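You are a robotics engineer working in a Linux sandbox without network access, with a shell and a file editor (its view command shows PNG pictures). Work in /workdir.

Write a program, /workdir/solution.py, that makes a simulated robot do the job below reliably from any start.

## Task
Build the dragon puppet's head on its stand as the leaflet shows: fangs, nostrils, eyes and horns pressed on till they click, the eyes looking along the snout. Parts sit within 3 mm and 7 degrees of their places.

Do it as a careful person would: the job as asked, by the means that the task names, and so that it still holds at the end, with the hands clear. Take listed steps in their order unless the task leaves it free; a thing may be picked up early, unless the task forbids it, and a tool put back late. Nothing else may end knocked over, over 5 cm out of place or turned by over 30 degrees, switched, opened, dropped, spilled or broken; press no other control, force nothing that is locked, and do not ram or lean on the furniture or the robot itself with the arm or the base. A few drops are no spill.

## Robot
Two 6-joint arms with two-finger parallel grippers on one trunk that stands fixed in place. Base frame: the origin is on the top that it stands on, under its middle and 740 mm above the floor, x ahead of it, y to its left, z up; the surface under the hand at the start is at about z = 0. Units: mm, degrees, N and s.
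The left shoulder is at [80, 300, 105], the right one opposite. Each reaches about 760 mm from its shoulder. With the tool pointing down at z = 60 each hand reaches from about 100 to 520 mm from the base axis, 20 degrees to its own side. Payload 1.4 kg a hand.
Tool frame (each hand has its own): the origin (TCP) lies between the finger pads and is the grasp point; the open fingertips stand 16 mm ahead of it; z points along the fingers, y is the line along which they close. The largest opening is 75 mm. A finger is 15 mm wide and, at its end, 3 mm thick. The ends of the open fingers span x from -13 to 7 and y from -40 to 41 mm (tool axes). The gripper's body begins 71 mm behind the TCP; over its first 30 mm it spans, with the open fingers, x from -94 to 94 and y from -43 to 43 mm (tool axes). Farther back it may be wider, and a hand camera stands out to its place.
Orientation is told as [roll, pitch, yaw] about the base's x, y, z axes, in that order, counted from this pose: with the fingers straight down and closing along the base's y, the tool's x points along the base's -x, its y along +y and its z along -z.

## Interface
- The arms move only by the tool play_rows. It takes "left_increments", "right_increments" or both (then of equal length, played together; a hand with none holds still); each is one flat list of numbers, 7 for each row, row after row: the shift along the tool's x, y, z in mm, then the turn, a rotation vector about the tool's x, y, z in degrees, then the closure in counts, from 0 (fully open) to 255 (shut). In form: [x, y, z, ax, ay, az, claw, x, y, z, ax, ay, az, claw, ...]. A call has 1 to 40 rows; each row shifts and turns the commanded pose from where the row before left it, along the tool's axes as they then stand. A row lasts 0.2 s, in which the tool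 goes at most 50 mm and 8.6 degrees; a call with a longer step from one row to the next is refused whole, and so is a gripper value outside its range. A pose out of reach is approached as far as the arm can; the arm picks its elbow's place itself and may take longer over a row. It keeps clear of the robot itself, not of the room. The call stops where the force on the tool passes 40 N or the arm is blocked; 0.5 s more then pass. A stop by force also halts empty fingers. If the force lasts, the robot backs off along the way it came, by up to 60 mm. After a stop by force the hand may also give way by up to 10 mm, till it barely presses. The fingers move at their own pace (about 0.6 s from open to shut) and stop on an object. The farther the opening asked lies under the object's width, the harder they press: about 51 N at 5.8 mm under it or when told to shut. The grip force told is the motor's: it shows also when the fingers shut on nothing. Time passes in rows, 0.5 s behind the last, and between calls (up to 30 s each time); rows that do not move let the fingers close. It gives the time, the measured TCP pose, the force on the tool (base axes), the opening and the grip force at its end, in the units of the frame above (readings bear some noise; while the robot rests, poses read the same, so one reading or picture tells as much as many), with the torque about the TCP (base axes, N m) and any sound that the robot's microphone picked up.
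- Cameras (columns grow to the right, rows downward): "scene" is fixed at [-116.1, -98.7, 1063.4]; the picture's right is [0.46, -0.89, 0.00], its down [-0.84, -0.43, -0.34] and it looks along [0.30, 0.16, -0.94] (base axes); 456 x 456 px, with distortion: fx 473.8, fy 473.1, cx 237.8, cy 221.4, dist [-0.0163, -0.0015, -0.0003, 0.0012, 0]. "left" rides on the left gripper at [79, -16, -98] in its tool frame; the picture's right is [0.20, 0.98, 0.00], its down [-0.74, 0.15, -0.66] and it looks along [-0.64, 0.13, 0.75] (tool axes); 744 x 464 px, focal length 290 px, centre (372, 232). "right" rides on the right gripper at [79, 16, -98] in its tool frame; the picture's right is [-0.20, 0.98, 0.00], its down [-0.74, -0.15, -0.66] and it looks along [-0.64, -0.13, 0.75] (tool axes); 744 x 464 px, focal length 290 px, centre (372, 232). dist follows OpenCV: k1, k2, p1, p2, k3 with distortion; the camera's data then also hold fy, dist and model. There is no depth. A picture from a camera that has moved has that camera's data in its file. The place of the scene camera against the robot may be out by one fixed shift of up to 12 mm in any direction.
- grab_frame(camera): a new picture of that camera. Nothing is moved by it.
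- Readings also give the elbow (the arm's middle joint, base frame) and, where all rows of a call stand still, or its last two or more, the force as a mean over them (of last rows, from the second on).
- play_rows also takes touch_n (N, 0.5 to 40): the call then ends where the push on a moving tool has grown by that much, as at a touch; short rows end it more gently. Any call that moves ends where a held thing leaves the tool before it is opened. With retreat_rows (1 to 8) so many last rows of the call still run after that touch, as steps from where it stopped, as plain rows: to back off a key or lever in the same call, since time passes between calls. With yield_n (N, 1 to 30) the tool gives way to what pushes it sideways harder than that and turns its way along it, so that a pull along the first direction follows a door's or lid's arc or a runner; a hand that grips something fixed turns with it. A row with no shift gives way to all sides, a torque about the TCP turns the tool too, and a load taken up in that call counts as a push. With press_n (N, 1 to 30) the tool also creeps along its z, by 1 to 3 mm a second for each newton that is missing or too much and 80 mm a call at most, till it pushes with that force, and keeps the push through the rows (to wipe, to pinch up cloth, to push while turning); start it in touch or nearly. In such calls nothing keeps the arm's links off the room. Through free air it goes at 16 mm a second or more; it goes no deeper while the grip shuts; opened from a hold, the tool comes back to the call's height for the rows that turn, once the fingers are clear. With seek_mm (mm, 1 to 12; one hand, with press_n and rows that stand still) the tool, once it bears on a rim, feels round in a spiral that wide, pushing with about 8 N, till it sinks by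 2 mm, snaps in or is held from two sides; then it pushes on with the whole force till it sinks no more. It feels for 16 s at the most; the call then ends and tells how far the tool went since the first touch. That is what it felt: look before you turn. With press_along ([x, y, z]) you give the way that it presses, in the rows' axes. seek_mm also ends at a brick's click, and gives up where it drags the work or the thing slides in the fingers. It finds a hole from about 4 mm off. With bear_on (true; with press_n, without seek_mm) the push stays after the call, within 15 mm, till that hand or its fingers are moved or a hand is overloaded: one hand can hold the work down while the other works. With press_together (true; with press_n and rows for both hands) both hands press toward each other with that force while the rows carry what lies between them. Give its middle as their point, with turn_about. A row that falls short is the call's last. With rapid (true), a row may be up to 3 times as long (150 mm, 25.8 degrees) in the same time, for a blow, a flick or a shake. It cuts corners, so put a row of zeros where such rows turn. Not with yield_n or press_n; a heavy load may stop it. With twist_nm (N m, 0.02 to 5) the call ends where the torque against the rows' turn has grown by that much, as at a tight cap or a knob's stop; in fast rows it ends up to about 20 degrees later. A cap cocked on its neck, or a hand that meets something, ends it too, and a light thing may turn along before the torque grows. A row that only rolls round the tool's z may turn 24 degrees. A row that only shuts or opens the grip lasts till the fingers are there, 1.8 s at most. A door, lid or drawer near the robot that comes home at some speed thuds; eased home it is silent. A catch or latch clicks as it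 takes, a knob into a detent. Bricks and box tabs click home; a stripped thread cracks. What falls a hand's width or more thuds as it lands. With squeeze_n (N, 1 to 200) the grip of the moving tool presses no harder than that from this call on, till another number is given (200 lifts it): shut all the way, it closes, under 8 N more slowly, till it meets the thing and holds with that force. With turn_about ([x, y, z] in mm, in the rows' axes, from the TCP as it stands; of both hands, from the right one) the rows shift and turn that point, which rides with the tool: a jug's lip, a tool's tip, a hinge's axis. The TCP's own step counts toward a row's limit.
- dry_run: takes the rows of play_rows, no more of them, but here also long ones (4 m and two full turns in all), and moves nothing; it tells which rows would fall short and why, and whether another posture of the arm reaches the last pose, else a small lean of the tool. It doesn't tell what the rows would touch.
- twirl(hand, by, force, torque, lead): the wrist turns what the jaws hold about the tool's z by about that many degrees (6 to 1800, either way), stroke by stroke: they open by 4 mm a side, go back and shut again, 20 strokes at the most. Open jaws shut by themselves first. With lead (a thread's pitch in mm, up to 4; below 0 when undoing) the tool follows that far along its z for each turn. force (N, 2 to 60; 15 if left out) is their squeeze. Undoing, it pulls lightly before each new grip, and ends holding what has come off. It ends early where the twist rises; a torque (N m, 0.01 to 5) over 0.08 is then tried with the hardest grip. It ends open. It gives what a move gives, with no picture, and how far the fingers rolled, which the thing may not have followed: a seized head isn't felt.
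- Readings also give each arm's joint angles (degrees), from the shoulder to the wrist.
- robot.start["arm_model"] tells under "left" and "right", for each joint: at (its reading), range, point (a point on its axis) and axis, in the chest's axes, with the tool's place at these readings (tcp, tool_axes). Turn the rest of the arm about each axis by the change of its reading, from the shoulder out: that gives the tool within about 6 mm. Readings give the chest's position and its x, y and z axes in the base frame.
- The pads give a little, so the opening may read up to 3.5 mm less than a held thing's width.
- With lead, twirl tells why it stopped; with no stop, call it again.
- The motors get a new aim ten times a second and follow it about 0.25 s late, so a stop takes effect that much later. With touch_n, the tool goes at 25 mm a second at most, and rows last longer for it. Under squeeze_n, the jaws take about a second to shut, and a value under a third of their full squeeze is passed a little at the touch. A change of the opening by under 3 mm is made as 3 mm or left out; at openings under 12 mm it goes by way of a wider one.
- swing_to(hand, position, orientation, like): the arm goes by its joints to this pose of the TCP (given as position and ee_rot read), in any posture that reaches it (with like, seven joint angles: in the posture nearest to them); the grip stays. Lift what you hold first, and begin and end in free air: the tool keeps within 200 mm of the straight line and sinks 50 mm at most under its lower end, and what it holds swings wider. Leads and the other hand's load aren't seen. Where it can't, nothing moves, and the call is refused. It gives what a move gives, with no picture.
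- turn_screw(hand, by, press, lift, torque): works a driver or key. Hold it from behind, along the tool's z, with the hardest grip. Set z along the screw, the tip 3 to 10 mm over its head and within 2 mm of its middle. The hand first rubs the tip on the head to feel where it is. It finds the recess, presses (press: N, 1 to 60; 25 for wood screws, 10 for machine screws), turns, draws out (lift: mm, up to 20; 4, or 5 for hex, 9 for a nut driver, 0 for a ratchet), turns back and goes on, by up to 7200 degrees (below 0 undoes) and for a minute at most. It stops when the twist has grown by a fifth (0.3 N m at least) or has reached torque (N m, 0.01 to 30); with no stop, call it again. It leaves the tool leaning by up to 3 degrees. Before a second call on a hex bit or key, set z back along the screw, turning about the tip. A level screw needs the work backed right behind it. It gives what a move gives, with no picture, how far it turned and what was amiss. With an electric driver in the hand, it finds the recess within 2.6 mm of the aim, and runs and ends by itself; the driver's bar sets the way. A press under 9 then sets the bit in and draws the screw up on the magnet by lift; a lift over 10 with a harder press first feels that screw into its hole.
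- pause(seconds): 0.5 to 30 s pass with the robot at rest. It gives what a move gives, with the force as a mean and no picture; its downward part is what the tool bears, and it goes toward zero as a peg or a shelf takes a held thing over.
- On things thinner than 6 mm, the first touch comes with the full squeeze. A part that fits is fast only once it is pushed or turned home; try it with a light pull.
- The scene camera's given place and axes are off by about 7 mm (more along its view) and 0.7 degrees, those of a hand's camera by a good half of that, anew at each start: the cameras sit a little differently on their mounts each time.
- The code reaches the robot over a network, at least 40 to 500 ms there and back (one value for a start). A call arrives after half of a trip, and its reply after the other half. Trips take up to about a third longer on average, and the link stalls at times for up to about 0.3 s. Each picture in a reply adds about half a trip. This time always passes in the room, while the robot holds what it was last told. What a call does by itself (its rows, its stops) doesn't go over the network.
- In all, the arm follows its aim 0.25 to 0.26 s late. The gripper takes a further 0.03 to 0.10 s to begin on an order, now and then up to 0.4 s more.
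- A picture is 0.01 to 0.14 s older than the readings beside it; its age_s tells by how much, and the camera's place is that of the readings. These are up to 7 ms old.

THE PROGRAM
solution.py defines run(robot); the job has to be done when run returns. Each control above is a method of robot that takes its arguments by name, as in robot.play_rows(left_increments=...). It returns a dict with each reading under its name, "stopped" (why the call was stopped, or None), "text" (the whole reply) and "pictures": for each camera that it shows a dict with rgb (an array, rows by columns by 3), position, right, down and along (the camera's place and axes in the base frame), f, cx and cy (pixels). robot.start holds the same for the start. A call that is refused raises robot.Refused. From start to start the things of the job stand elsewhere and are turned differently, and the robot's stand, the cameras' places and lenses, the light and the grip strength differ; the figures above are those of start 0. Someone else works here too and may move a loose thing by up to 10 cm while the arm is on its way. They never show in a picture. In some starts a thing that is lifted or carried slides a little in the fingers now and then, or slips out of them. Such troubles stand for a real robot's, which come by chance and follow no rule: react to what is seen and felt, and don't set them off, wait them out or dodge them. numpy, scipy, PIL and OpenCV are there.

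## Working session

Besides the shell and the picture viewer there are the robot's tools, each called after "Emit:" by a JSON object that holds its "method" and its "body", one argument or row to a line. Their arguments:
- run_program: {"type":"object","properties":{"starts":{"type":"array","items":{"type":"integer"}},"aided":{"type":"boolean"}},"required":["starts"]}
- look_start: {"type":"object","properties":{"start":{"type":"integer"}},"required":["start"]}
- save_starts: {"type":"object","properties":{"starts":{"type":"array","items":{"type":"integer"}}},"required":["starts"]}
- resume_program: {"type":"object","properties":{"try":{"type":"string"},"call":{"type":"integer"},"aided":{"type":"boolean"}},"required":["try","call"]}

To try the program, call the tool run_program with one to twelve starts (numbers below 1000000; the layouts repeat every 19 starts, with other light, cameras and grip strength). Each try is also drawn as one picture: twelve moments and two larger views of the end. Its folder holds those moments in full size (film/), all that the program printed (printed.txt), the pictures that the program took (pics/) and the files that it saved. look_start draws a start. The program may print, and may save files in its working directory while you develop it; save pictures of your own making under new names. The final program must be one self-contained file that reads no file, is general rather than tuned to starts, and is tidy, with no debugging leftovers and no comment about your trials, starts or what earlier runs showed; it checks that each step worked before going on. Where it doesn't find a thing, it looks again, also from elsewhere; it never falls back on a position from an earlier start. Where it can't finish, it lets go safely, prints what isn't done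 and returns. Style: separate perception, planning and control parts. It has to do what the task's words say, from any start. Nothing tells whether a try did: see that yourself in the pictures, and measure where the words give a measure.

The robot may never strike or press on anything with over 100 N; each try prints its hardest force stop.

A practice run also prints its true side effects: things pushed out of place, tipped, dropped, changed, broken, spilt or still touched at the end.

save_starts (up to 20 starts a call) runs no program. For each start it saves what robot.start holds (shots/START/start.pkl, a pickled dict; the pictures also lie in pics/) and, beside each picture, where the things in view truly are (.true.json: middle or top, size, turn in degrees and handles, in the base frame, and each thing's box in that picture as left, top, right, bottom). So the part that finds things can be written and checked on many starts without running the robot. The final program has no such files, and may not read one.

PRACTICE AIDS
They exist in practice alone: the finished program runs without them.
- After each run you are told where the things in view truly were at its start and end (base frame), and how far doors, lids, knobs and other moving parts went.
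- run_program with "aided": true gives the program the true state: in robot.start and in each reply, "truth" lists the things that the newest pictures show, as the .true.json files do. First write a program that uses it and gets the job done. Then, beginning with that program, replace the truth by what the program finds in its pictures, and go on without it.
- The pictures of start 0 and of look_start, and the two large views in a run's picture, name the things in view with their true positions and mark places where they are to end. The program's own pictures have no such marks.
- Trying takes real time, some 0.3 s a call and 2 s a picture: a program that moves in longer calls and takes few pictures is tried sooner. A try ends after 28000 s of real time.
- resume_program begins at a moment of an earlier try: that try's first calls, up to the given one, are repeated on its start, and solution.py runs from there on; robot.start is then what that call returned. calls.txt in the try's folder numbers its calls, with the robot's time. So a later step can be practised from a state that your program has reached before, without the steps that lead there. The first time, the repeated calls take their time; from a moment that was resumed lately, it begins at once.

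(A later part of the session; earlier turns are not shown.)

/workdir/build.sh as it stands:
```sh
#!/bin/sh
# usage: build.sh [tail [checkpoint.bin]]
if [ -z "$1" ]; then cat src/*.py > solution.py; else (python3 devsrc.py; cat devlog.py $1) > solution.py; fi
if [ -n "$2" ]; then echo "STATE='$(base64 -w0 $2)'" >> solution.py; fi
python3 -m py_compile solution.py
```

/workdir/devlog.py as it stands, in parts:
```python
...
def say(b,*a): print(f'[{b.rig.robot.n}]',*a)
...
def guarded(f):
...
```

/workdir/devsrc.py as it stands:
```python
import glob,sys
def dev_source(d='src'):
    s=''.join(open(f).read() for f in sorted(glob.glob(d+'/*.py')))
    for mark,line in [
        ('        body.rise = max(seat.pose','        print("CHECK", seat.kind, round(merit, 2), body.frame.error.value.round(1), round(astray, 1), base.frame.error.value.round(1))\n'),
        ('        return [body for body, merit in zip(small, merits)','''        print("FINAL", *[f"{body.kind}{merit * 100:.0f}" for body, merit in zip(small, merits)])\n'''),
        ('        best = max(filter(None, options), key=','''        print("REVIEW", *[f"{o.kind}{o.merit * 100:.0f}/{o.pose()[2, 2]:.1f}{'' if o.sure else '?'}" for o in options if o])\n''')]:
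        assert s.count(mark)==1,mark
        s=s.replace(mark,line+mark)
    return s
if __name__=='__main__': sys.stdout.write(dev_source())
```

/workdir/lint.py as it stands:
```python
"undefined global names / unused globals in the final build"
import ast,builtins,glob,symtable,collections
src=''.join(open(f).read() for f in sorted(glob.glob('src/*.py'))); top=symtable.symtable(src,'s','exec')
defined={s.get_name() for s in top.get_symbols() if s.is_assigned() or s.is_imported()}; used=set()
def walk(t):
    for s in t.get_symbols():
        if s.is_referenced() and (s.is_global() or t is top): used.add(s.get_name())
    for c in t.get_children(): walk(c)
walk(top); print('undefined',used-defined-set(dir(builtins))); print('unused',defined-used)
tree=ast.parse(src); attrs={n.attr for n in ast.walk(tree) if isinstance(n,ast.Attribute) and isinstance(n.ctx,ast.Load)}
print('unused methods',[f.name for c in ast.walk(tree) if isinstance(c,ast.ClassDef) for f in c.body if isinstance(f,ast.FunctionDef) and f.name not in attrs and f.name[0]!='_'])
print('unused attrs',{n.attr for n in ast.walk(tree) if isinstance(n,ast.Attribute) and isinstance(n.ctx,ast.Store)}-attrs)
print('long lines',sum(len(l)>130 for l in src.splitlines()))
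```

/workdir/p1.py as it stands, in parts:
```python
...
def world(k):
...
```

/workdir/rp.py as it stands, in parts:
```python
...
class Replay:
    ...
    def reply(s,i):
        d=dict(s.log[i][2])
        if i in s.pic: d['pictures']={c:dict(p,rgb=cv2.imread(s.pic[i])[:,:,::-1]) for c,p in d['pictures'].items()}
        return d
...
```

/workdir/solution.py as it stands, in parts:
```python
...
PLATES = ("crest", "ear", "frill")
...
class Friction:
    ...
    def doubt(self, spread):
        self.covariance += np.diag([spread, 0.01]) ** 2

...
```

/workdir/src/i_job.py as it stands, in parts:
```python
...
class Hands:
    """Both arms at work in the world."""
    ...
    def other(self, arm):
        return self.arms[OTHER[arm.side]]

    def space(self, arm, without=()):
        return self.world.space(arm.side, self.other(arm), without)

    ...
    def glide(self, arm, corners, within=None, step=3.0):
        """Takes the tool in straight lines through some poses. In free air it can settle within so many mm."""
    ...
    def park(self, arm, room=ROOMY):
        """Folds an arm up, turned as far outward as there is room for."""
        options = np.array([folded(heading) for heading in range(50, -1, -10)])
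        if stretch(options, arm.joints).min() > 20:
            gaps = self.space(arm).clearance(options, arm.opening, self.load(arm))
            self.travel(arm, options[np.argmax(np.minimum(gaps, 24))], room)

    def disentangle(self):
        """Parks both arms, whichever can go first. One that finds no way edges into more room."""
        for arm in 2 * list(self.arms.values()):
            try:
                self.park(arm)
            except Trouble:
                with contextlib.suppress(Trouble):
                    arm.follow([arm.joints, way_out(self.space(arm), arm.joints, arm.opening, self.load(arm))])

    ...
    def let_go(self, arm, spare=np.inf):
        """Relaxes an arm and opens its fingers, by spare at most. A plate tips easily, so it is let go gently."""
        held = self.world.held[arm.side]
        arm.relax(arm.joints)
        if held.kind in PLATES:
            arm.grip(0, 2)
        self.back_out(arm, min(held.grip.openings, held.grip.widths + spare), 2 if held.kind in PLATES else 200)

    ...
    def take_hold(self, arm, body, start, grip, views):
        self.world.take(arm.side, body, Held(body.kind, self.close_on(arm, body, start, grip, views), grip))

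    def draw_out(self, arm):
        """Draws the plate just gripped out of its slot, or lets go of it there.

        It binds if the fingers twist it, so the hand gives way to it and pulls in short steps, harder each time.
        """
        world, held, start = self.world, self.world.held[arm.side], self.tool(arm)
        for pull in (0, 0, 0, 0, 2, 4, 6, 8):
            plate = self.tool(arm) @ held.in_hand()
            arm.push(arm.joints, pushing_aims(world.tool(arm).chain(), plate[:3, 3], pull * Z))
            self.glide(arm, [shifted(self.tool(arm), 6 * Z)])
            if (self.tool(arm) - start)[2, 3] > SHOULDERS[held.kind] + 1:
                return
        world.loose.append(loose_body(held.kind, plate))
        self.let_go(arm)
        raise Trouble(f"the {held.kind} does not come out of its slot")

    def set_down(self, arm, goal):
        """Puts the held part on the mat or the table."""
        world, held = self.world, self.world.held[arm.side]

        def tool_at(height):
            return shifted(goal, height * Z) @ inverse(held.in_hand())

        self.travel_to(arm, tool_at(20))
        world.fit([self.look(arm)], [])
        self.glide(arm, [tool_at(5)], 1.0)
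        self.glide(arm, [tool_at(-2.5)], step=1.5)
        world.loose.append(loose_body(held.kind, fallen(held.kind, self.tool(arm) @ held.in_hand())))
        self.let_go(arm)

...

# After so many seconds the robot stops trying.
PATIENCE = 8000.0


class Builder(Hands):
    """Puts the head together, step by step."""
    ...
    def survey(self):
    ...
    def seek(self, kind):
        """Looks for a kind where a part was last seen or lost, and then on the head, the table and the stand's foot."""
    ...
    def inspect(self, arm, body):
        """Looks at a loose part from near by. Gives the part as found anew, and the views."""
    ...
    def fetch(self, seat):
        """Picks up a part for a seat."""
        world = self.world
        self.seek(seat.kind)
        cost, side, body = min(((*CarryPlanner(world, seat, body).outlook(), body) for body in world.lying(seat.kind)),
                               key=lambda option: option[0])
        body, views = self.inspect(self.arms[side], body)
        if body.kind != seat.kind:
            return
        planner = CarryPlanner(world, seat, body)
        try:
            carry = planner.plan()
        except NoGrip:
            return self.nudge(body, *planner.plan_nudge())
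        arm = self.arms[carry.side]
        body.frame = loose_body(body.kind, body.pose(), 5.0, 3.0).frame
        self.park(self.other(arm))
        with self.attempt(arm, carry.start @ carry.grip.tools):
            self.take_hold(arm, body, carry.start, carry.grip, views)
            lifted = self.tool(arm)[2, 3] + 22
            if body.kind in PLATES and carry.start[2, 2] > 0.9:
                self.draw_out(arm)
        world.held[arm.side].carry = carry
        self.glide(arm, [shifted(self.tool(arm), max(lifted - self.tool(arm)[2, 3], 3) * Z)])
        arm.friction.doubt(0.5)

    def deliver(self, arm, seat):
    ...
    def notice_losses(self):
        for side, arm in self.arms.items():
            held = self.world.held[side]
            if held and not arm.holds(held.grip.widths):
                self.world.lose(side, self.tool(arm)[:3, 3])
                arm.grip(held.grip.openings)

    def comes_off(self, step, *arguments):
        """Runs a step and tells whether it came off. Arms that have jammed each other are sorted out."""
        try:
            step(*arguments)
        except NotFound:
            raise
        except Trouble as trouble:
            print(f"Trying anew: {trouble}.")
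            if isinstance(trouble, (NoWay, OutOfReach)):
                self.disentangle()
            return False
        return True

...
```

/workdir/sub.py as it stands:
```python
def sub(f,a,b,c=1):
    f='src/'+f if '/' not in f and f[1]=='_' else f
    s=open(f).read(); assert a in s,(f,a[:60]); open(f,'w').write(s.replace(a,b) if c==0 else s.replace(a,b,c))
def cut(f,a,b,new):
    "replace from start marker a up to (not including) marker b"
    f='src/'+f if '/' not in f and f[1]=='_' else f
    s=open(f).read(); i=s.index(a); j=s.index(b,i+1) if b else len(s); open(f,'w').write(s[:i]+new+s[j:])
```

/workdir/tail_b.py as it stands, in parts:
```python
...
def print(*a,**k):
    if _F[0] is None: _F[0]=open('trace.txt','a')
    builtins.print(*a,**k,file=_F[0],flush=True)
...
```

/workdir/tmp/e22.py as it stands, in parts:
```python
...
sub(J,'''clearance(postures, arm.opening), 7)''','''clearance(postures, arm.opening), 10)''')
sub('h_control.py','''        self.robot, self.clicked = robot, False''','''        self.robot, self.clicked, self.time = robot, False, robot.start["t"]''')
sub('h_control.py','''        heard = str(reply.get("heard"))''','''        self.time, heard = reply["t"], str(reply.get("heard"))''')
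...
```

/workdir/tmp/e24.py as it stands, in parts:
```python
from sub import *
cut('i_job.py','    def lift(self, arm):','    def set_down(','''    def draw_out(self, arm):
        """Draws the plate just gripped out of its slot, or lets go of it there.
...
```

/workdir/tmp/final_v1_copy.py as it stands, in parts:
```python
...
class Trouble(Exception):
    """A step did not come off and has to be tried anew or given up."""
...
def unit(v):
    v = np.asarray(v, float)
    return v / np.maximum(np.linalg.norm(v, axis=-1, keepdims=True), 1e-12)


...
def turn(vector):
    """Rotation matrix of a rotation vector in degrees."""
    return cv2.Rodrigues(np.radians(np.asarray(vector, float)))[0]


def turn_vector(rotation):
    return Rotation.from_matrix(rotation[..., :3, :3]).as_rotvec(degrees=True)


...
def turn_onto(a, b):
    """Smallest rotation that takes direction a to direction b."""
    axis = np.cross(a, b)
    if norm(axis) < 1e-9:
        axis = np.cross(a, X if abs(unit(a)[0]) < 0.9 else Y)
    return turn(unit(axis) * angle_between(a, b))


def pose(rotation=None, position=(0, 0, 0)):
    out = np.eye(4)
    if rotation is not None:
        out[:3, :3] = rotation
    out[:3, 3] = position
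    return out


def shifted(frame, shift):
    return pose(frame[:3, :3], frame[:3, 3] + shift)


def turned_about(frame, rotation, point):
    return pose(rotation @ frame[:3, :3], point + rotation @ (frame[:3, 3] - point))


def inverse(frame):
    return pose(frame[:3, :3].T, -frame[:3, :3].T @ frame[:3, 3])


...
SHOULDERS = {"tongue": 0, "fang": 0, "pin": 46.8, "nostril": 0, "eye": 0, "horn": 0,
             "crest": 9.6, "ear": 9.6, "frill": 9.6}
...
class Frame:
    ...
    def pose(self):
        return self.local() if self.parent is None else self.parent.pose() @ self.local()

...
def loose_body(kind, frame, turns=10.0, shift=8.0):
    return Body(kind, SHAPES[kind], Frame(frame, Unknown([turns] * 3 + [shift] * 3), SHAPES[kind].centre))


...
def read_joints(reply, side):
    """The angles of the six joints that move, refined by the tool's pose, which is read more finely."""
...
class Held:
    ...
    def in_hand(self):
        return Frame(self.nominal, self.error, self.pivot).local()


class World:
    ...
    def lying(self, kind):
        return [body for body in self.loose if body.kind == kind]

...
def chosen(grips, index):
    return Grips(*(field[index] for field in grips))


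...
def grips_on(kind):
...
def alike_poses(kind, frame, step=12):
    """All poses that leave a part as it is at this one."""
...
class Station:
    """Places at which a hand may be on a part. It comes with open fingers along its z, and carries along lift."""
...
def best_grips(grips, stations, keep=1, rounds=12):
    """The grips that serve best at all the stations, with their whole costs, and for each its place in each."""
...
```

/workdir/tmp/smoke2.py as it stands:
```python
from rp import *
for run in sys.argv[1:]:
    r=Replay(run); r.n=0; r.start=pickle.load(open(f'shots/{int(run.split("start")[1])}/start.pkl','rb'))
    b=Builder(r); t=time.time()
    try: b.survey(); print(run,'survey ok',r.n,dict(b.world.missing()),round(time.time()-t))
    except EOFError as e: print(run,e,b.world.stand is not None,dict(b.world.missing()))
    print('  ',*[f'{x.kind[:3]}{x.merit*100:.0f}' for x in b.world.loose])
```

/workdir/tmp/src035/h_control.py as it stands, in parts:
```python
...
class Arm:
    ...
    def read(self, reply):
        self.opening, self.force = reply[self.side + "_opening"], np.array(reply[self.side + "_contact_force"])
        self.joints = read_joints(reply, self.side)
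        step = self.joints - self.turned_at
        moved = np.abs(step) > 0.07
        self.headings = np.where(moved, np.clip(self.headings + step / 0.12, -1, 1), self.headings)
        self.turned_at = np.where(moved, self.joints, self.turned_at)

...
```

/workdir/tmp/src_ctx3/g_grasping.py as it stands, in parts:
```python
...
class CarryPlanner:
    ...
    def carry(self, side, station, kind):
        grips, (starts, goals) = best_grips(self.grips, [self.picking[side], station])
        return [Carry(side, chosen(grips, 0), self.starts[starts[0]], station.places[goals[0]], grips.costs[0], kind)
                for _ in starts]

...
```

```bash
cd /workdir; grep -v REVIEW runs/037_start1012/printed.txt | head -75; echo; grep -v REVIEW runs/037_start1008/printed.txt | head -60 | cut -c1-90
```

```text
[120] frill tilt 0 lean 0.1 
    grip [0. 0. 0.] turn 0.0 F [1. 0. 0.] M 0.04 w 3.0 
    p [0. 0. 0.] turn 0.0 F [2. 1. 1.] M 0.0 w 3.0 
    g [0.4 0.  4.6] turn 0.0 F [-0.  1.  0.] M -0.01 w 3.0 
    p [0.7 0.4 4.4] turn -0.0 F [ 1.  1. -0.] M 0.01 w 3.0 
    g [0.5 0.1 9.4] turn 0.2 F [-0.  1. -0.] M -0.03 w 3.0 
    p [0.5 0.1 9.4] turn 0.2 F [-2.  0. -1.] M -0.01 w 3.0 
    g [-0.1 -0.4 13.7] turn 0.5 F [-1.  0. -1.] M -0.03 w 3.0
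[125]   back [-1.1  0.7  8.4]
[135] trouble the frill is not where it was
[194] ear tilt 10 lean -0.2 
    grip [0. 0. 0.] turn 0.0 F [-3. -1. -0.] M -1.17 w 4.5 
    p [ 0.4 -0.2 -0.1] turn -0.5 F [-4. -1. -0.] M -1.0 w 4.2 
    g [ 0.2 -0.2  0.4] turn -0.6 F [-5. -0. -3.] M -1.04 w 4.2 
    p [ 0.4 -0.   0.1] turn -0.7 F [-4. -0. -0.] M -0.92 w 4.2 
    g [ 0.6 -0.3  0.6] turn -0.5 F [-3. -1. -3.] M -1.01 w 4.2 
    p [ 0.7 -0.4  0.2] turn -0.5 F [-4.  0. -1.] M -1.01 w 4.2 
    g [ 0.7 -0.5  0.6] turn -0.4 F [-7.  0. -4.] M -1.04 w 4.2 
    p [ 0.8 -0.6  0.3] turn -0.5 F [-4.  0. -1.] M -0.96 w 4.2 
    g [ 1.  -0.8  0.8] turn -0.2 F [-3.  0. -2.] M -1.07 w 4.2 
    p [ 0.7 -0.5  0.9] turn -0.2 F [-3.  0. -4.] M -1.03 w 4.2 
    g [ 0.8 -0.8  1. ] turn -0.3 F [-6.  0. -4.] M -1.04 w 4.2 
    p [ 0.7 -0.4  1.2] turn -0.3 F [-1. -0. -3.] M -0.91 w 4.2 
    g [ 0.7 -0.4  1.2] turn -0.3 F [-6.  0. -4.] M -1.0 w 4.2 
    p [0.4 0.5 1.7] turn -0.5 F [-4. -0. -5.] M -0.97 w 4.2 
    g [0.4 0.6 1.3] turn -0.5 F [-2.  0. -3.] M -0.9 w 4.2 
    p [0.5 0.9 2.1] turn -0.4 F [-2.  0. -5.] M -1.03 w 4.2 
    g [0.7 0.5 1.4] turn -0.4 F [-4.  0. -3.] M -0.76 w 4.2 
    p [0.8 0.8 1. ] turn -0.3 F [-4. -1.  1.] M -0.95 w 4.0 
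    g [ 6.1 -9.9 26.7] turn -0.4 F [-1. -0. -1.] M 0.01 w 18.0 the ear does not come out of its slot
[231] ear tilt -12 lean -0.4 
    grip [0. 0. 0.] turn 0.0 F [-1.  0.  3.] M 0.21 w 3.0 
    p [-0.3  0.1  0.1] turn 0.1 F [ 0. -1.  4.] M 0.17 w 3.0 
    g [-0.4 -0.3  1.1] turn 0.1 F [-0.  0. -3.] M 0.06 w 3.0 
    p [-0.4 -0.3  1.1] turn 0.1 F [1. 0. 3.] M 0.13 w 3.0 
    g [-0.  -0.3  1.6] turn 0.3 F [-0.  1. -3.] M 0.04 w 3.0 
    p [-0.1 -0.7  1.2] turn 0.4 F [-2.  0.  2.] M 0.05 w 3.0 
    g [ 0.  -0.6  2. ] turn 0.6 F [-1.  0. -1.] M -0.01 w 3.0 
    p [-0.  -0.2  1.6] turn 0.7 F [-0.  0.  1.] M 0.06 w 3.0 
    g [-0.1 -0.5  2.5] turn 0.9 F [-2.  0. -2.] M -0.03 w 3.0 
    p [ 0.1 -0.5  2.7] turn 0.9 F [-1.  0. -1.] M 0.02 w 3.0 
    g [-0.1 -0.7  3.2] turn 1.0 F [-1.  1. -2.] M -0.04 w 3.0 
    p [ 0.3 -0.4  3.7] turn 0.9 F [-1.  1. -2.] M 0.02 w 3.0 
    g [-0.9 -0.9  9. ] turn 1.1 F [-1.  0. -1.] M -0.02 w 3.0 
    p [13.4  2.  26.2] turn -3.5 F [-1. -0. -0.] M -0.01 w 3.0 
    g [12.8  0.4 32.1] turn -3.5 F [-0. -0.  0.] M -0.02 w 3.0
[236]   back [-0.2  0.5  4.6]
[276] crest tilt 9 lean -0.1 
    grip [0. 0. 0.] turn 0.0 F [-1. -1.  0.] M -0.91 w 3.8 
    p [0.2 0.4 0.2] turn -0.3 F [-2. -0.  1.] M -0.73 w 3.8 
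    g [-0.2 -0.1  0.8] turn -0.2 F [-5. -1. -4.] M -0.81 w 3.8 
    p [0.3 0.2 0.2] turn -0.3 F [-1. -1.  1.] M -0.7 w 3.8 
    g [ 0.  -0.2  0.8] turn -0.2 F [-5. -2. -4.] M -0.74 w 3.8 
    p [ 0.8 -0.1  0.4] turn -0.4 F [ 0. -0.  1.] M -0.61 w 3.8 
    g [ 0.2 -0.3  0.9] turn -0.1 F [-4. -1. -5.] M -0.77 w 3.8 
    p [0.4 0.  0.7] turn -0.2 F [-1.  1. -1.] M -0.68 w 3.8 
    g [ 0.1 -0.1  1.1] turn -0.1 F [-3.  0. -3.] M -0.75 w 3.8 
    p [0.2 0.3 1.2] turn -0.3 F [-1. -0. -2.] M -0.67 w 3.5 
    g [-0.2  0.3  1.4] turn -0.3 F [-3. -1. -4.] M -0.66 w 3.8 
    p [0.2 0.4 1.8] turn -0.4 F [-1. -1. -3.] M -0.61 w 3.5 
    g [ 0.3 -0.   1.8] turn -0.3 F [-4. -0. -2.] M -0.59 w 3.5 
    p [0.4 0.4 2.7] turn -0.5 F [ 0.  0. -4.] M -0.54 w 3.5 
    g [ 0.3 -0.1  2.5] turn -0.5 F [-2. -0. -2.] M -0.48 w 3.5 
    p [1.  0.3 4. ] turn -0.7 F [ 1. -0. -5.] M -0.33 w 3.5 
    g [ 0.9 -0.1  3.4] turn -0.5 F [-1. -0. -2.] M -0.27 w 3.2 
    p [1.4 0.6 2.9] turn -0.6 F [1. 0. 2.] M -0.23 w 3.2 
    g [  3.1 -10.5  28.5] turn -0.5 F [-2.  1.  0.] M 0.01 w 18.0 the crest does not come out of its slot
cpu 108 calls 276

[74] frill tilt 0 lean 0.1 
    grip [0. 0. 0.] turn 0.0 F [ 0. -0. -0.] M 0.05 w 3.0 
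    p [ 0.4 -0.2  1. ] turn -0.1 F [-1.  0.  0.] M 0.0 w 3.0 
    g [ 0.7 -0.2  6.6] turn -0.2 F [0. 0. 0.] M 0.03 w 3.0 
    p [ 0.6 -0.2  6.2] turn -0.2 F [1. 0. 0.] M 0.07 w 3.0 
    g [ 0.2 -0.6  9.9] turn -0.1 F [ 0. -0. -1.] M 0.0 w 3.0 
    p [-0.  -0.5 10.1] turn 0.0 F [-0.  1. -0.] M 0.02 w 3.0 
    g [-0.  -0.2 15. ] turn 0.1 F [ 0. -0. -0.] M -0.01 w 3.0
[79]   back [-0.2  0.4  3.8]
[90] trouble there is no room at the goal
[129] frill tilt -9 lean 0.8 
    grip [0. 0. 0.] turn 0.0 F [ 5. -0.  1.] M 1.94 w 4.0 
    p [-0.1 -0.3  0.1] turn 0.2 F [ 6. -1.  2.] M 1.76 w 4.0 
    g [-0.1 -0.4  0.4] turn 0.6 F [ 5.  0. -2.] M 1.23 w 3.6 
    p [-0.3 -0.5  0.1] turn 0.8 F [ 4. -0.  2.] M 1.16 w 3.6 
    g [-0.4 -0.6  0.5] turn 0.9 F [ 1.  0. -4.] M 1.03 w 3.6 
    p [-0.5 -0.5  0.3] turn 0.8 F [ 4. -1.  1.] M 1.08 w 3.6 
    g [-0.5 -0.4  0.6] turn 1.1 F [ 1.  0. -3.] M 0.83 w 3.6 
    p [-0.5 -0.6  0.4] turn 1.0 F [ 3. -0.  0.] M 0.86 w 3.6 
    g [-0.2 -0.3  0.5] turn 1.4 F [ 2. -0. -2.] M 0.7 w 3.3 
    p [-0.  -0.1  0.6] turn 1.5 F [ 0. -1. -1.] M 0.64 w 3.3 
    g [-0.2  0.1  0.6] turn 2.0 F [ 2. -1. -2.] M 0.56 w 3.3 
    p [0.2 0.2 0.8] turn 2.1 F [-0. -0. -4.] M 0.5 w 3.3 
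    g [-0.2 -0.4  0.7] turn 2.3 F [ 1.  0. -4.] M 0.44 w 3.3 
    p [0.1 0.2 1.1] turn 2.1 F [ 1. -1. -5.] M 0.44 w 3.3 
    g [-0.2 -0.3  1.1] turn 2.6 F [ 2. -1. -2.] M 0.35 w 3.0 
    p [ 0.4 -0.1  1.5] turn 2.4 F [-0. -0. -8.] M 0.33 w 3.0 
    g [-0.3 -0.5  1.2] turn 2.6 F [ 2. -0. -3.] M 0.28 w 3.0 
    p [-0.3 -0.4  0.9] turn 2.8 F [ 3. -0.  1.] M 0.33 w 3.0 
    g [-3.6 -8.9 26. ] turn 2.9 F [-0.  1. -0.] M 0.01 w 17.8 the frill does not come out 
[170] frill tilt 6 lean -4.2 
    grip [0. 0. 0.] turn 0.0 F [-0.  0. -0.] M -0.12 w 3.0 
    p [ 0.4 -0.1 -0.1] turn -0.2 F [-3.  0. -0.] M -0.15 w 3.0 
    g [ 0.6 -0.1  0.2] turn 0.3 F [-4.  1. -3.] M -0.3 w 3.0 
    p [ 0.6 -0.1  0. ] turn 0.3 F [-1.  0. -0.] M -0.27 w 3.0 
    g [ 0.6 -0.8  0.3] turn 0.4 F [-4.  0. -5.] M -0.38 w 3.0 
    p [ 0.7 -0.8  0.2] turn 0.3 F [ 1. -1.  0.] M -0.21 w 3.0 
    g [ 0.4 -0.8  0.4] turn 0.3 F [-2. -0. -4.] M -0.2 w 3.0 
    p [ 0.7 -0.7  0.2] turn 0.3 F [-1. -0.  1.] M -0.27 w 3.0 
    g [ 0.6 -0.8  0.5] turn 0.5 F [ 1.  1. -2.] M -0.27 w 3.0 
    p [ 0.6 -0.8  0.5] turn 0.5 F [-2.  0. -2.] M -0.35 w 3.0 
    g [ 0.8 -0.9  0.6] turn 0.6 F [-5.  0. -3.] M -0.33 w 3.0 
    p [ 0.8 -1.   0.8] turn 0.5 F [-0.  0. -3.] M -0.31 w 3.0 
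    g [ 0.9 -1.   0.7] turn 0.7 F [ 0.  1. -2.] M -0.34 w 3.0 
    p [ 0.6 -0.7  1.4] turn 0.7 F [ 1.  0. -4.] M -0.25 w 3.0 
    g [ 0.7 -0.7  1. ] turn 0.9 F [-1.  0. -2.] M -0.37 w 3.0 
    p [ 0.8 -0.4  1.7] turn 0.8 F [-1. -0. -7.] M -0.33 w 3.0 
    g [ 0.7 -0.6  1.2] turn 0.9 F [-1.  1. -2.] M -0.29 w 3.0 
    p [ 0.7 -0.6  0.9] turn 0.7 F [1. 0. 1.] M -0.27 w 3.0 
    g [  6.4 -11.6  24.9] turn -0.2 F [-1.  1.  1.] M -0.02 w 17.8 the frill does not come
[207] ear tilt 10 lean -0.2 
    grip [0. 0. 0.] turn 0.0 F [-4.  0. -1.] M -1.42 w 4.3 
    p [-0.   0.3  0.1] turn -0.4 F [-5.  1. -1.] M -1.32 w 4.3 
    g [0.2 0.1 0.3] turn -0.5 F [-8.  0. -4.] M -1.35 w 4.3 
    p [ 0.2 -0.1  0.1] turn -0.5 F [-3.  1.  0.] M -1.3 w 4.3 
    g [ 0.2 -0.1  0.4] turn -0.4 F [-6.  2. -5.] M -1.34 w 4.3 
    p [ 0.2 -0.   0.1] turn -0.5 F [-2.  0. -0.] M -1.32 w 4.0 
    g [0.4 0.6 0.4] turn -0.5 F [-5.  1. -4.] M -1.3 w 4.0 
    p [0.4 0.7 0.2] turn -0.6 F [-1. -0.  1.] M -1.23 w 4.0 
    g [0.5 0.4 0.5] turn -0.5 F [-6.  0. -5.] M -1.33 w 4.0 
```

```bash
cd /workdir; cat > tmp/e25.py <<'E'
from sub import *
cut('i_job.py','    def draw_out(self, arm):','    def set_down(','''    def draw_out(self, arm):
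        """Draws the plate just gripped out of its slot in short steps, or lets go of it there.

        It binds if the fingers twist it, so wherever it sticks the hand turns the way that the plate urges it.
        """
        held, start = self.world.held[arm.side], self.tool(arm)
        across, angle = unit(np.cross(start[:3, 1], Z)), 0.0
        for _ in range(10):
            tool = turned_about(self.tool(arm), turn(angle * across), self.tool(arm)[:3, 3])
            self.glide(arm, [tool, shifted(tool, 6 * Z)])
            if (self.tool(arm) - start)[2, 3] > SHOULDERS[held.kind] + 1:
                return
            twist, sticks = arm.moment @ across, (self.tool(arm) - tool)[2, 3] < 2.5
            angle = sticks * np.clip(3 * twist + 2 * np.sign(twist), -6, 6)
        self.world.loose.append(loose_body(held.kind, self.tool(arm) @ held.in_hand()))
        self.let_go(arm)
        raise Trouble(f"the {held.kind} does not come out of its slot")

''')
sub('h_control.py','''        self.opening, self.force = reply[self.side + "_opening"], np.array(reply[self.side + "_contact_force"])
        self.joints = read_joints(reply, self.side)
''','''        self.force, self.moment = (np.array(reply[f"{self.side}_{name}"]) for name in ("contact_force", "moment"))
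        self.opening, self.joints = reply[self.side + "_opening"], read_joints(reply, self.side)
''')
E
PYTHONPATH=.:$PYTHONPATH python3 tmp/e25.py
cat > tail_l.py <<'E'
def _t(b,extra):
    b.survey(); w=b.world; arm=b.arms['right']
    g0=Hands.glide
    for kind,tilt,full in (('frill',6,0),('frill',-9,0),('frill',7,1),('ear',10,1),('ear',-12,1),('crest',9,1)):
      try:
        b.seek(kind)
        body=[x for x in w.lying(kind) if x.pose()[2,2]>0.9]
        if not body: continue
        body,views=b.inspect(arm,body[0])
        if body.pose()[2,2]<0.95: say(b,kind,'down'); continue
        grips=grips_on(kind); starts=alike_poses(kind,body.pose())
        T=starts[:,None]@grips.tools[None]
        ok=((T[...,:3,2]@unit(np.array([-0.02,0.6,-0.8]))>0.97)&(T[...,0,1]<0))
        k=int(ok.sum(1).argmax()); grips=chosen(grips,ok[k]&(grips.openings>15))
        best,_=best_grips(grips,[Station(w.space('right',without=[body]),starts[k][None],20*Z)])
        if not len(best.costs): say(b,kind,'no grip'); continue
        grip=chosen(best,0); start=starts[k]
        start=turned_about(start,turn((tilt-np.degrees(body.pose()[0,2]))*Y),(start@grip.tools)[:3,3])
        body.frame=loose_body(body.kind,body.pose(),5.0,3.0).frame
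        b.park(b.other(arm)); b.take_hold(arm,body,start,grip,views)
        p0=b.tool(arm); out=[]
        def note(tag):
            t=b.tool(arm)
            out.append(f'| {(t-p0)[2,3]:.1f} t{turn_vector(t[:3,:3]@p0[:3,:3].T)[1]:.1f} F{arm.force[0]:.0f} M{arm.moment[1]}')
        note('grip'); SHOULDERS[kind]=9.6 if full else 2.5
        Hands.glide=lambda s,*x,**k:(g0(s,*x,**k),note('g'))
        try: b.draw_out(arm)
        except Trouble as t: out.append(str(t))
        finally: Hands.glide=g0; SHOULDERS[kind]=9.6
        say(b,kind,'tilt',tilt,'lean',np.degrees(body.pose()[0,2]).round(1),*out)
        if w.held['right']:
            if full:
                up=b.tool(arm)@w.held['right'].in_hand(); true=pose(turn_onto(up[:3,2],Z)@up[:3,:3],body.pose()[:3,3])
                back=true@inverse(w.held['right'].in_hand())
                b.glide(arm,[shifted(back,13*Z)],0.4); b.glide(arm,[shifted(back,3*Z)],step=2)
            else:
                b.glide(arm,[shifted(b.tool(arm),(p0-b.tool(arm))[2,3]*Z)],step=2); true=b.tool(arm)@w.held['right'].in_hand()
            w.loose.append(loose_body(kind,true)); b.let_go(arm)
      except Trouble as t: say(b,'trouble',t)
run=guarded(_t)
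E
./build.sh tail_l.py
```

```text
(no output)
```

Emit:
{"method": "run_program", "body": {
  "starts": [1012,1008],
  "aided": false
}}

```text
start 1012: the program ran to its end; ended at 661 s after 284 calls; force stops 0; side effects: none; picture: runs/038_start1012/film.png
truly, at the start (base frame, mm): lower jaw middle [345.0, 372.0, 28.0], turned -90.0 degrees; red tongue middle [255.0, 425.0, 14.0], turned -90.0 degrees; dragon skull middle [515.0, 319.0, 34.0], turned 91.0 degrees; yellow locking pin middle [290.0, 19.0, 15.0], turned -157.0 degrees; orange snout crest middle [410.0, -145.0, 31.0], turned -90.0 degrees; red neck frill middle [465.0, -195.0, 48.0], turned -90.0 degrees; purple ear middle [410.0, -220.0, 36.0], turned -90.0 degrees; purple ear middle [410.0, -270.0, 36.0], turned -90.0 degrees; white fang middle [209.0, 333.0, 15.0], turned -39.0 degrees; white fang middle [183.0, -36.0, 6.0], turned -90.0 degrees; white fang middle [290.0, 404.0, 15.0], turned -67.0 degrees; white fang middle [250.0, 32.0, 15.0], turned 57.0 degrees; lime nostril middle [261.0, -279.0, 15.0], turned 7.0 degrees; round eye middle [380.0, -262.0, 22.0], turned -23.0 degrees; yellow horn middle [141.0, -178.0, 6.0], turned 172.0 degrees; lime nostril middle [241.0, -240.0, 15.0], turned 94.0 degrees
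truly, at the end (base frame, mm): lower jaw middle [345.0, 372.0, 28.0], turned -90.0 degrees; red tongue middle [255.0, 425.0, 14.0], turned -90.0 degrees; dragon skull middle [516.0, 319.0, 34.0], turned 91.0 degrees; yellow locking pin middle [290.0, 19.0, 15.0], turned -157.0 degrees; orange snout crest middle [410.0, -144.0, 31.0], turned -90.0 degrees; red neck frill middle [465.0, -194.0, 48.0], turned -90.0 degrees; purple ear middle [411.0, -221.0, 36.0], turned -90.0 degrees; white fang middle [209.0, 332.0, 15.0], turned -39.0 degrees; white fang middle [183.0, -36.0, 6.0], turned -90.0 degrees; white fang middle [290.0, 404.0, 15.0], turned -67.0 degrees; white fang middle [250.0, 32.0, 15.0], turned 57.0 degrees; lime nostril middle [261.0, -279.0, 15.0], turned 7.0 degrees; round eye middle [380.0, -262.0, 22.0], turned -23.0 degrees; yellow horn middle [141.0, -178.0, 6.0], turned 172.0 degrees; lime nostril middle [241.0, -240.0, 15.0], turned 94.0 degrees; round eye middle [120.0, -98.0, 13.0], turned 69.0 degrees
REVIEW frill65/1.0 frill8/0.0
[119] frill tilt 6 lean 0.0 | 0.0 t0.0 F-2 M-0.48 | 0.5 t-0.1 F-3 M-0.39 | 4.2 t-2.8 F-1 M-0.04
REVIEW frill67/1.0
[148] frill tilt -9 lean 2.5 | 0.0 t0.0 F2 M0.98 | 0.5 t0.8 F1 M0.6 | 6.5 t4.0 F-1 M-0.02
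REVIEW frill64/1.0 frill7/1.0
[180] frill tilt 7 lean -4.1 | 0.0 t0.0 F0 M-0.27 | 0.7 t-0.1 F-2 M-0.33 | 3.2 t-2.9 F0 M0.0 | 8.6 t-2.8 F-0 M-0.04 | 13.7 t-2.6 F-1 M0.02
REVIEW ear72/1.0
[213] ear tilt 10 lean -0.4 | 0.0 t0.0 F0 M-0.24 | 0.8 t-0.0 F-3 M-0.24 | 1.3 t-2.1 F0 M-0.15 | 6.7 t-4.3 F0 M-0.01 | 12.2 t-4.0 F1 M-0.05
REVIEW ear67/1.0
[247] ear tilt -12 lean -0.1 | 0.0 t0.0 F3 M1.35 | 0.4 t0.7 F4 M1.03 | 0.7 t5.7 F-0 M0.08 | 5.7 t7.7 F0 M-0.04 | 11.6 t7.9 F0 M0.0
REVIEW crest71/1.0
[275] crest tilt 9 lean -0.7 | 0.0 t0.0 F0 M-0.82 | 0.5 t-0.1 F-3 M-0.73 | 5.2 t-4.0 F0 M-0.01 | 12.0 t-4.2 F1 M-0.01
cpu 87 calls 284

start 1008: the program ran to its end; ended at 526 s after 204 calls; force stops 0; side effects: none; picture: runs/038_start1008/film.png
truly, at the start (base frame, mm): lower jaw middle [345.0, 272.0, 28.0], turned -90.0 degrees; red tongue middle [205.0, 277.0, 14.0], turned 124.0 degrees; dragon skull middle [478.0, 359.0, 38.0], turned -61.0 degrees; yellow locking pin middle [177.0, -183.0, 11.0], turned 95.0 degrees; orange snout crest middle [410.0, -245.0, 31.0], turned -90.0 degrees; red neck frill middle [465.0, -295.0, 48.0], turned -90.0 degrees; purple ear middle [410.0, -320.0, 36.0], turned -90.0 degrees; purple ear middle [410.0, -370.0, 36.0], turned -90.0 degrees; white fang middle [281.0, -52.0, 15.0], turned 24.0 degrees; white fang middle [255.0, -61.0, 15.0], turned -7.0 degrees; white fang middle [234.0, 195.0, 15.0], turned 72.0 degrees; white fang middle [192.0, -68.0, 8.0], turned -120.0 degrees; lime nostril middle [338.0, -341.0, 15.0], turned -139.0 degrees; round eye middle [208.0, -396.0, 22.0], turned -155.0 degrees; yellow horn middle [333.0, -464.0, 6.0], turned 127.0 degrees; round eye middle [371.0, -279.0,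 22.0], turned 8.0 degrees
truly, at the end (base frame, mm): lower jaw middle [345.0, 272.0, 28.0], turned -90.0 degrees; red tongue middle [205.0, 277.0, 14.0], turned 124.0 degrees; dragon skull middle [479.0, 359.0, 38.0], turned -62.0 degrees; yellow locking pin middle [177.0, -183.0, 11.0], turned 95.0 degrees; orange snout crest middle [410.0, -245.0, 31.0], turned -90.0 degrees; red neck frill middle [463.0, -294.0, 48.0], turned -90.0 degrees; purple ear middle [386.0, -320.0, 20.0], turned -90.0 degrees; purple ear middle [409.0, -370.0, 36.0], turned -90.0 degrees; white fang middle [281.0, -52.0, 15.0], turned 24.0 degrees; white fang middle [255.0, -61.0, 15.0], turned -7.0 degrees; white fang middle [234.0, 195.0, 15.0], turned 72.0 degrees; white fang middle [192.0, -68.0, 8.0], turned -118.0 degrees; lime nostril middle [338.0, -341.0, 15.0], turned -140.0 degrees; round eye middle [208.0, -396.0, 22.0], turned -155.0 degrees; yellow horn middle [333.0, -464.0, 6.0], turned 127.0 degrees; round eye middle [371.0, -279.0, 22.0], turned 8.0 degrees
REVIEW frill68/1.0
[61] trouble the right arm has met something
REVIEW frill63/1.0 frill12/1.0
[85] frill tilt -9 lean -3.1 | 0.0 t0.0 F5 M1.55 | 0.3 t0.8 F4 M1.13 | 3.8 t5.6 F-2 M-0.04
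REVIEW frill69/1.0
[97] trouble there is no room at the goal
REVIEW ear91/1.0
[124] ear tilt 10 lean -0.1 | 0.0 t0.0 F-1 M-0.3 | 0.8 t0.2 F-1 M-0.27 | 1.3 t-2.0 F-2 M-0.12 | 7.1 t-4.3 F0 M-0.01 | 13.0 t-4.4 F-0 M0.01
REVIEW ear69/1.0
[158] ear tilt -12 lean -0.5 | 0.0 t0.0 F-2 M0.17 | 0.9 t0.6 F0 M0.1 | 1.7 t3.2 F-1 M-0.01 | 1.9 t1.9 F-0 M0.04 | 2.7 t4.1 F-2 M-0.02 | 3.0 t2.7 F1 M0.22 | 10.4 t5.3 F-0 M-0.05 | 16.5 t5.6 F0 M-0.07
REVIEW crest78/1.0
[198] crest tilt 9 lean -0.4 | 0.0 t0.0 F-1 M-0.19 | 0.5 t0.0 F-1 M-0.15 | 1.0 t-2.0 F-0 M-0.04 | 4.6 t-4.1 F2 M-0.03 | 8.5 t-4.1 F0 M-0.03 | 12.8 t-4.0 F0 M0.01
cpu 82 calls 204
```

```bash
cd /workdir; export OMP_NUM_THREADS=1 OPENBLAS_NUM_THREADS=1; cat > tmp/e26.py <<'E'
from sub import *
sub('i_job.py','''        across, angle = unit(np.cross(start[:3, 1], Z)), 0.0
''','''        across, twist, angle = unit(np.cross(start[:3, 1], Z)), 0.0, 0.0
''')
sub('i_job.py','''            twist, sticks = arm.moment @ across, (self.tool(arm) - tool)[2, 3] < 2.5
''','''            twist, sticks = arm.moment @ across + 0.3 * twist, (self.tool(arm) - tool)[2, 3] < 2.5
''')
sub('i_job.py','''            lifted = self.tool(arm)[2, 3] + 22
            if body.kind in PLATES and carry.start[2, 2] > 0.9:
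                self.draw_out(arm)
        world.held[arm.side].carry = carry
        self.glide(arm, [shifted(self.tool(arm), max(lifted - self.tool(arm)[2, 3], 3) * Z)])
        arm.friction.doubt(0.5)
''','''            self.lift(arm, body.kind in PLATES and carry.start[2, 2] > 0.9)
        world.held[arm.side].carry = carry
''')
sub('i_job.py','''    def set_down(self, arm, goal):
''','''    def lift(self, arm, slotted):
        """Lifts the part just gripped clear of what it lay on or stood in."""
        clear = self.tool(arm)[2, 3] + 22
        if slotted:
            self.draw_out(arm)
        self.glide(arm, [shifted(self.tool(arm), (clear - self.tool(arm)[2, 3]) * Z)])
        arm.friction.doubt(0.5)

    def set_down(self, arm, goal):
''')
sub('i_job.py','''# After so many seconds the robot stops trying.
PATIENCE = 8000.0
''','''# After so many seconds the robot stops trying.
PATIENCE = 8000.0
# A calculation that has no solution spoils a step like any other trouble.
SETBACKS = (Trouble, ValueError)
''')
sub('i_job.py','''        except Trouble as trouble:
            print(f"Trying anew''','''        except SETBACKS as trouble:
            print(f"Trying anew''')
sub('i_job.py','''    except Trouble as trouble:
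        undone =''','''    except SETBACKS as trouble:
        undone =''')
sub('i_job.py','''                with contextlib.suppress(Trouble):
                    self.notice_losses()''','''                with contextlib.suppress(*SETBACKS):
                    self.notice_losses()''')
E
PYTHONPATH=.:$PYTHONPATH python3 tmp/e26.py; ./build.sh; python3 lint.py; diff tmp/final_v1.py solution.py; PYTHONPATH=.:$PYTHONPATH python3 tmp/smoke2.py 032_start3; cp solution.py tmp/final_v2.py; rm -rf tmp/src039; cp -r src tmp/src039
```

```text
undefined set()
unused {'finger_shape', 'run'}
unused methods []
unused attrs set()
long lines 0
1576,1578c1576,1580
<             # A plate that keeps tipping over within the play of its slot is left so.
<             play = 2.8 if seat.kind in PLATES and self.releases[seat.kind] > 2 else 0.0
<             body.home = merit > 0.2 and astray < 2.8 + 0.012 * body.shape.radius + play and body.rise < 2
---
>             # A plate that keeps tipping over within the play of its slot is left so, as is a pin that goes no deeper.
>             retried = self.releases[seat.kind] > 2
>             is_deep = body.rise < (1.4 if seat.kind == "pin" and not retried else 2)
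>             play = 2.8 if seat.kind in PLATES and retried else 0.0
>             body.home = merit > 0.2 and astray < 2.8 + 0.012 * body.shape.radius + play and is_deep
2333a2336,2337
>     if points[:, 2].max() < floor + 2.6:
>         return []
2667,2668c2671,2672
<         self.opening, self.force = reply[self.side + "_opening"], np.array(reply[self.side + "_contact_force"])
<         self.joints = read_joints(reply, self.side)
---
>         self.force, self.moment = (np.array(reply[f"{self.side}_{name}"]) for name in ("contact_force", "moment"))
>         self.opening, self.joints = reply[self.side + "_opening"], read_joints(reply, self.side)
2944a2949,2974
>     def draw_out(self, arm):
>         """Draws the plate just gripped out of its slot in short steps, or lets go of it there.
> 
>         It binds if the fingers twist it, so wherever it sticks the hand turns the way that the plate urges it.
>         """
>         held, start = self.world.held[arm.side], self.tool(arm)
>         across, twist, angle = unit(np.cross(start[:3, 1], Z)), 0.0, 0.0
>         for _ in range(10):
>             tool = turned_about(self.tool(arm), turn(angle * across), self.tool(arm)[:3, 3])
>             self.glide(arm, [tool, shifted(tool, 6 * Z)])
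>             if (self.tool(arm) - start)[2, 3] > SHOULDERS[held.kind] + 1:
>                 return
>             twist, sticks = arm.moment @ across + 0.3 * twist, (self.tool(arm) - tool)[2, 3] < 2.5
>             angle = sticks * np.clip(3 * twist + 2 * np.sign(twist), -6, 6)
>         self.world.loose.append(loose_body(held.kind, self.tool(arm) @ held.in_hand()))
>         self.let_go(arm)
>         raise Trouble(f"the {held.kind} does not come out of its slot")
> 
>     def lift(self, arm, slotted):
>         """Lifts the part just gripped clear of what it lay on or stood in."""
>         clear = self.tool(arm)[2, 3] + 22
>         if slotted:
>             self.draw_out(arm)
>         self.glide(arm, [shifted(self.tool(arm), (clear - self.tool(arm)[2, 3]) * Z)])
>         arm.friction.doubt(0.5)
> 
3196a3227,3228
> # A calculation that has no solution spoils a step like any other trouble.
> SETBACKS = (Trouble, ValueError)
3271a3304
>             self.lift(arm, body.kind in PLATES and carry.start[2, 2] > 0.9)
3273,3274d3305
<         self.glide(arm, [shifted(self.tool(arm), 22 * Z)])
<         arm.friction.doubt(0.5)
3401c3432
<         except Trouble as trouble:
---
>         except SETBACKS as trouble:
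3459c3490
<                 with contextlib.suppress(Trouble):
---
>                 with contextlib.suppress(*SETBACKS):
3486c3517
<     except Trouble as trouble:
---
>     except SETBACKS as trouble:
032_start3 survey ok 47 {} 62
   sku70 jaw75 ton91 fri60 cre76 ear87 ear86 hor84 hor81 pin63 nos76 nos53 fan84 fan75 fan74 fan64 eye53 eye51
```

```bash
cd /workdir && ./build.sh && cmp solution.py tmp/final_v2.py && python3 lint.py && wc solution.py
```

```text
undefined set()
unused {'run', 'finger_shape'}
unused methods []
unused attrs set()
long lines 0
  3520  21134 177649 solution.py
```

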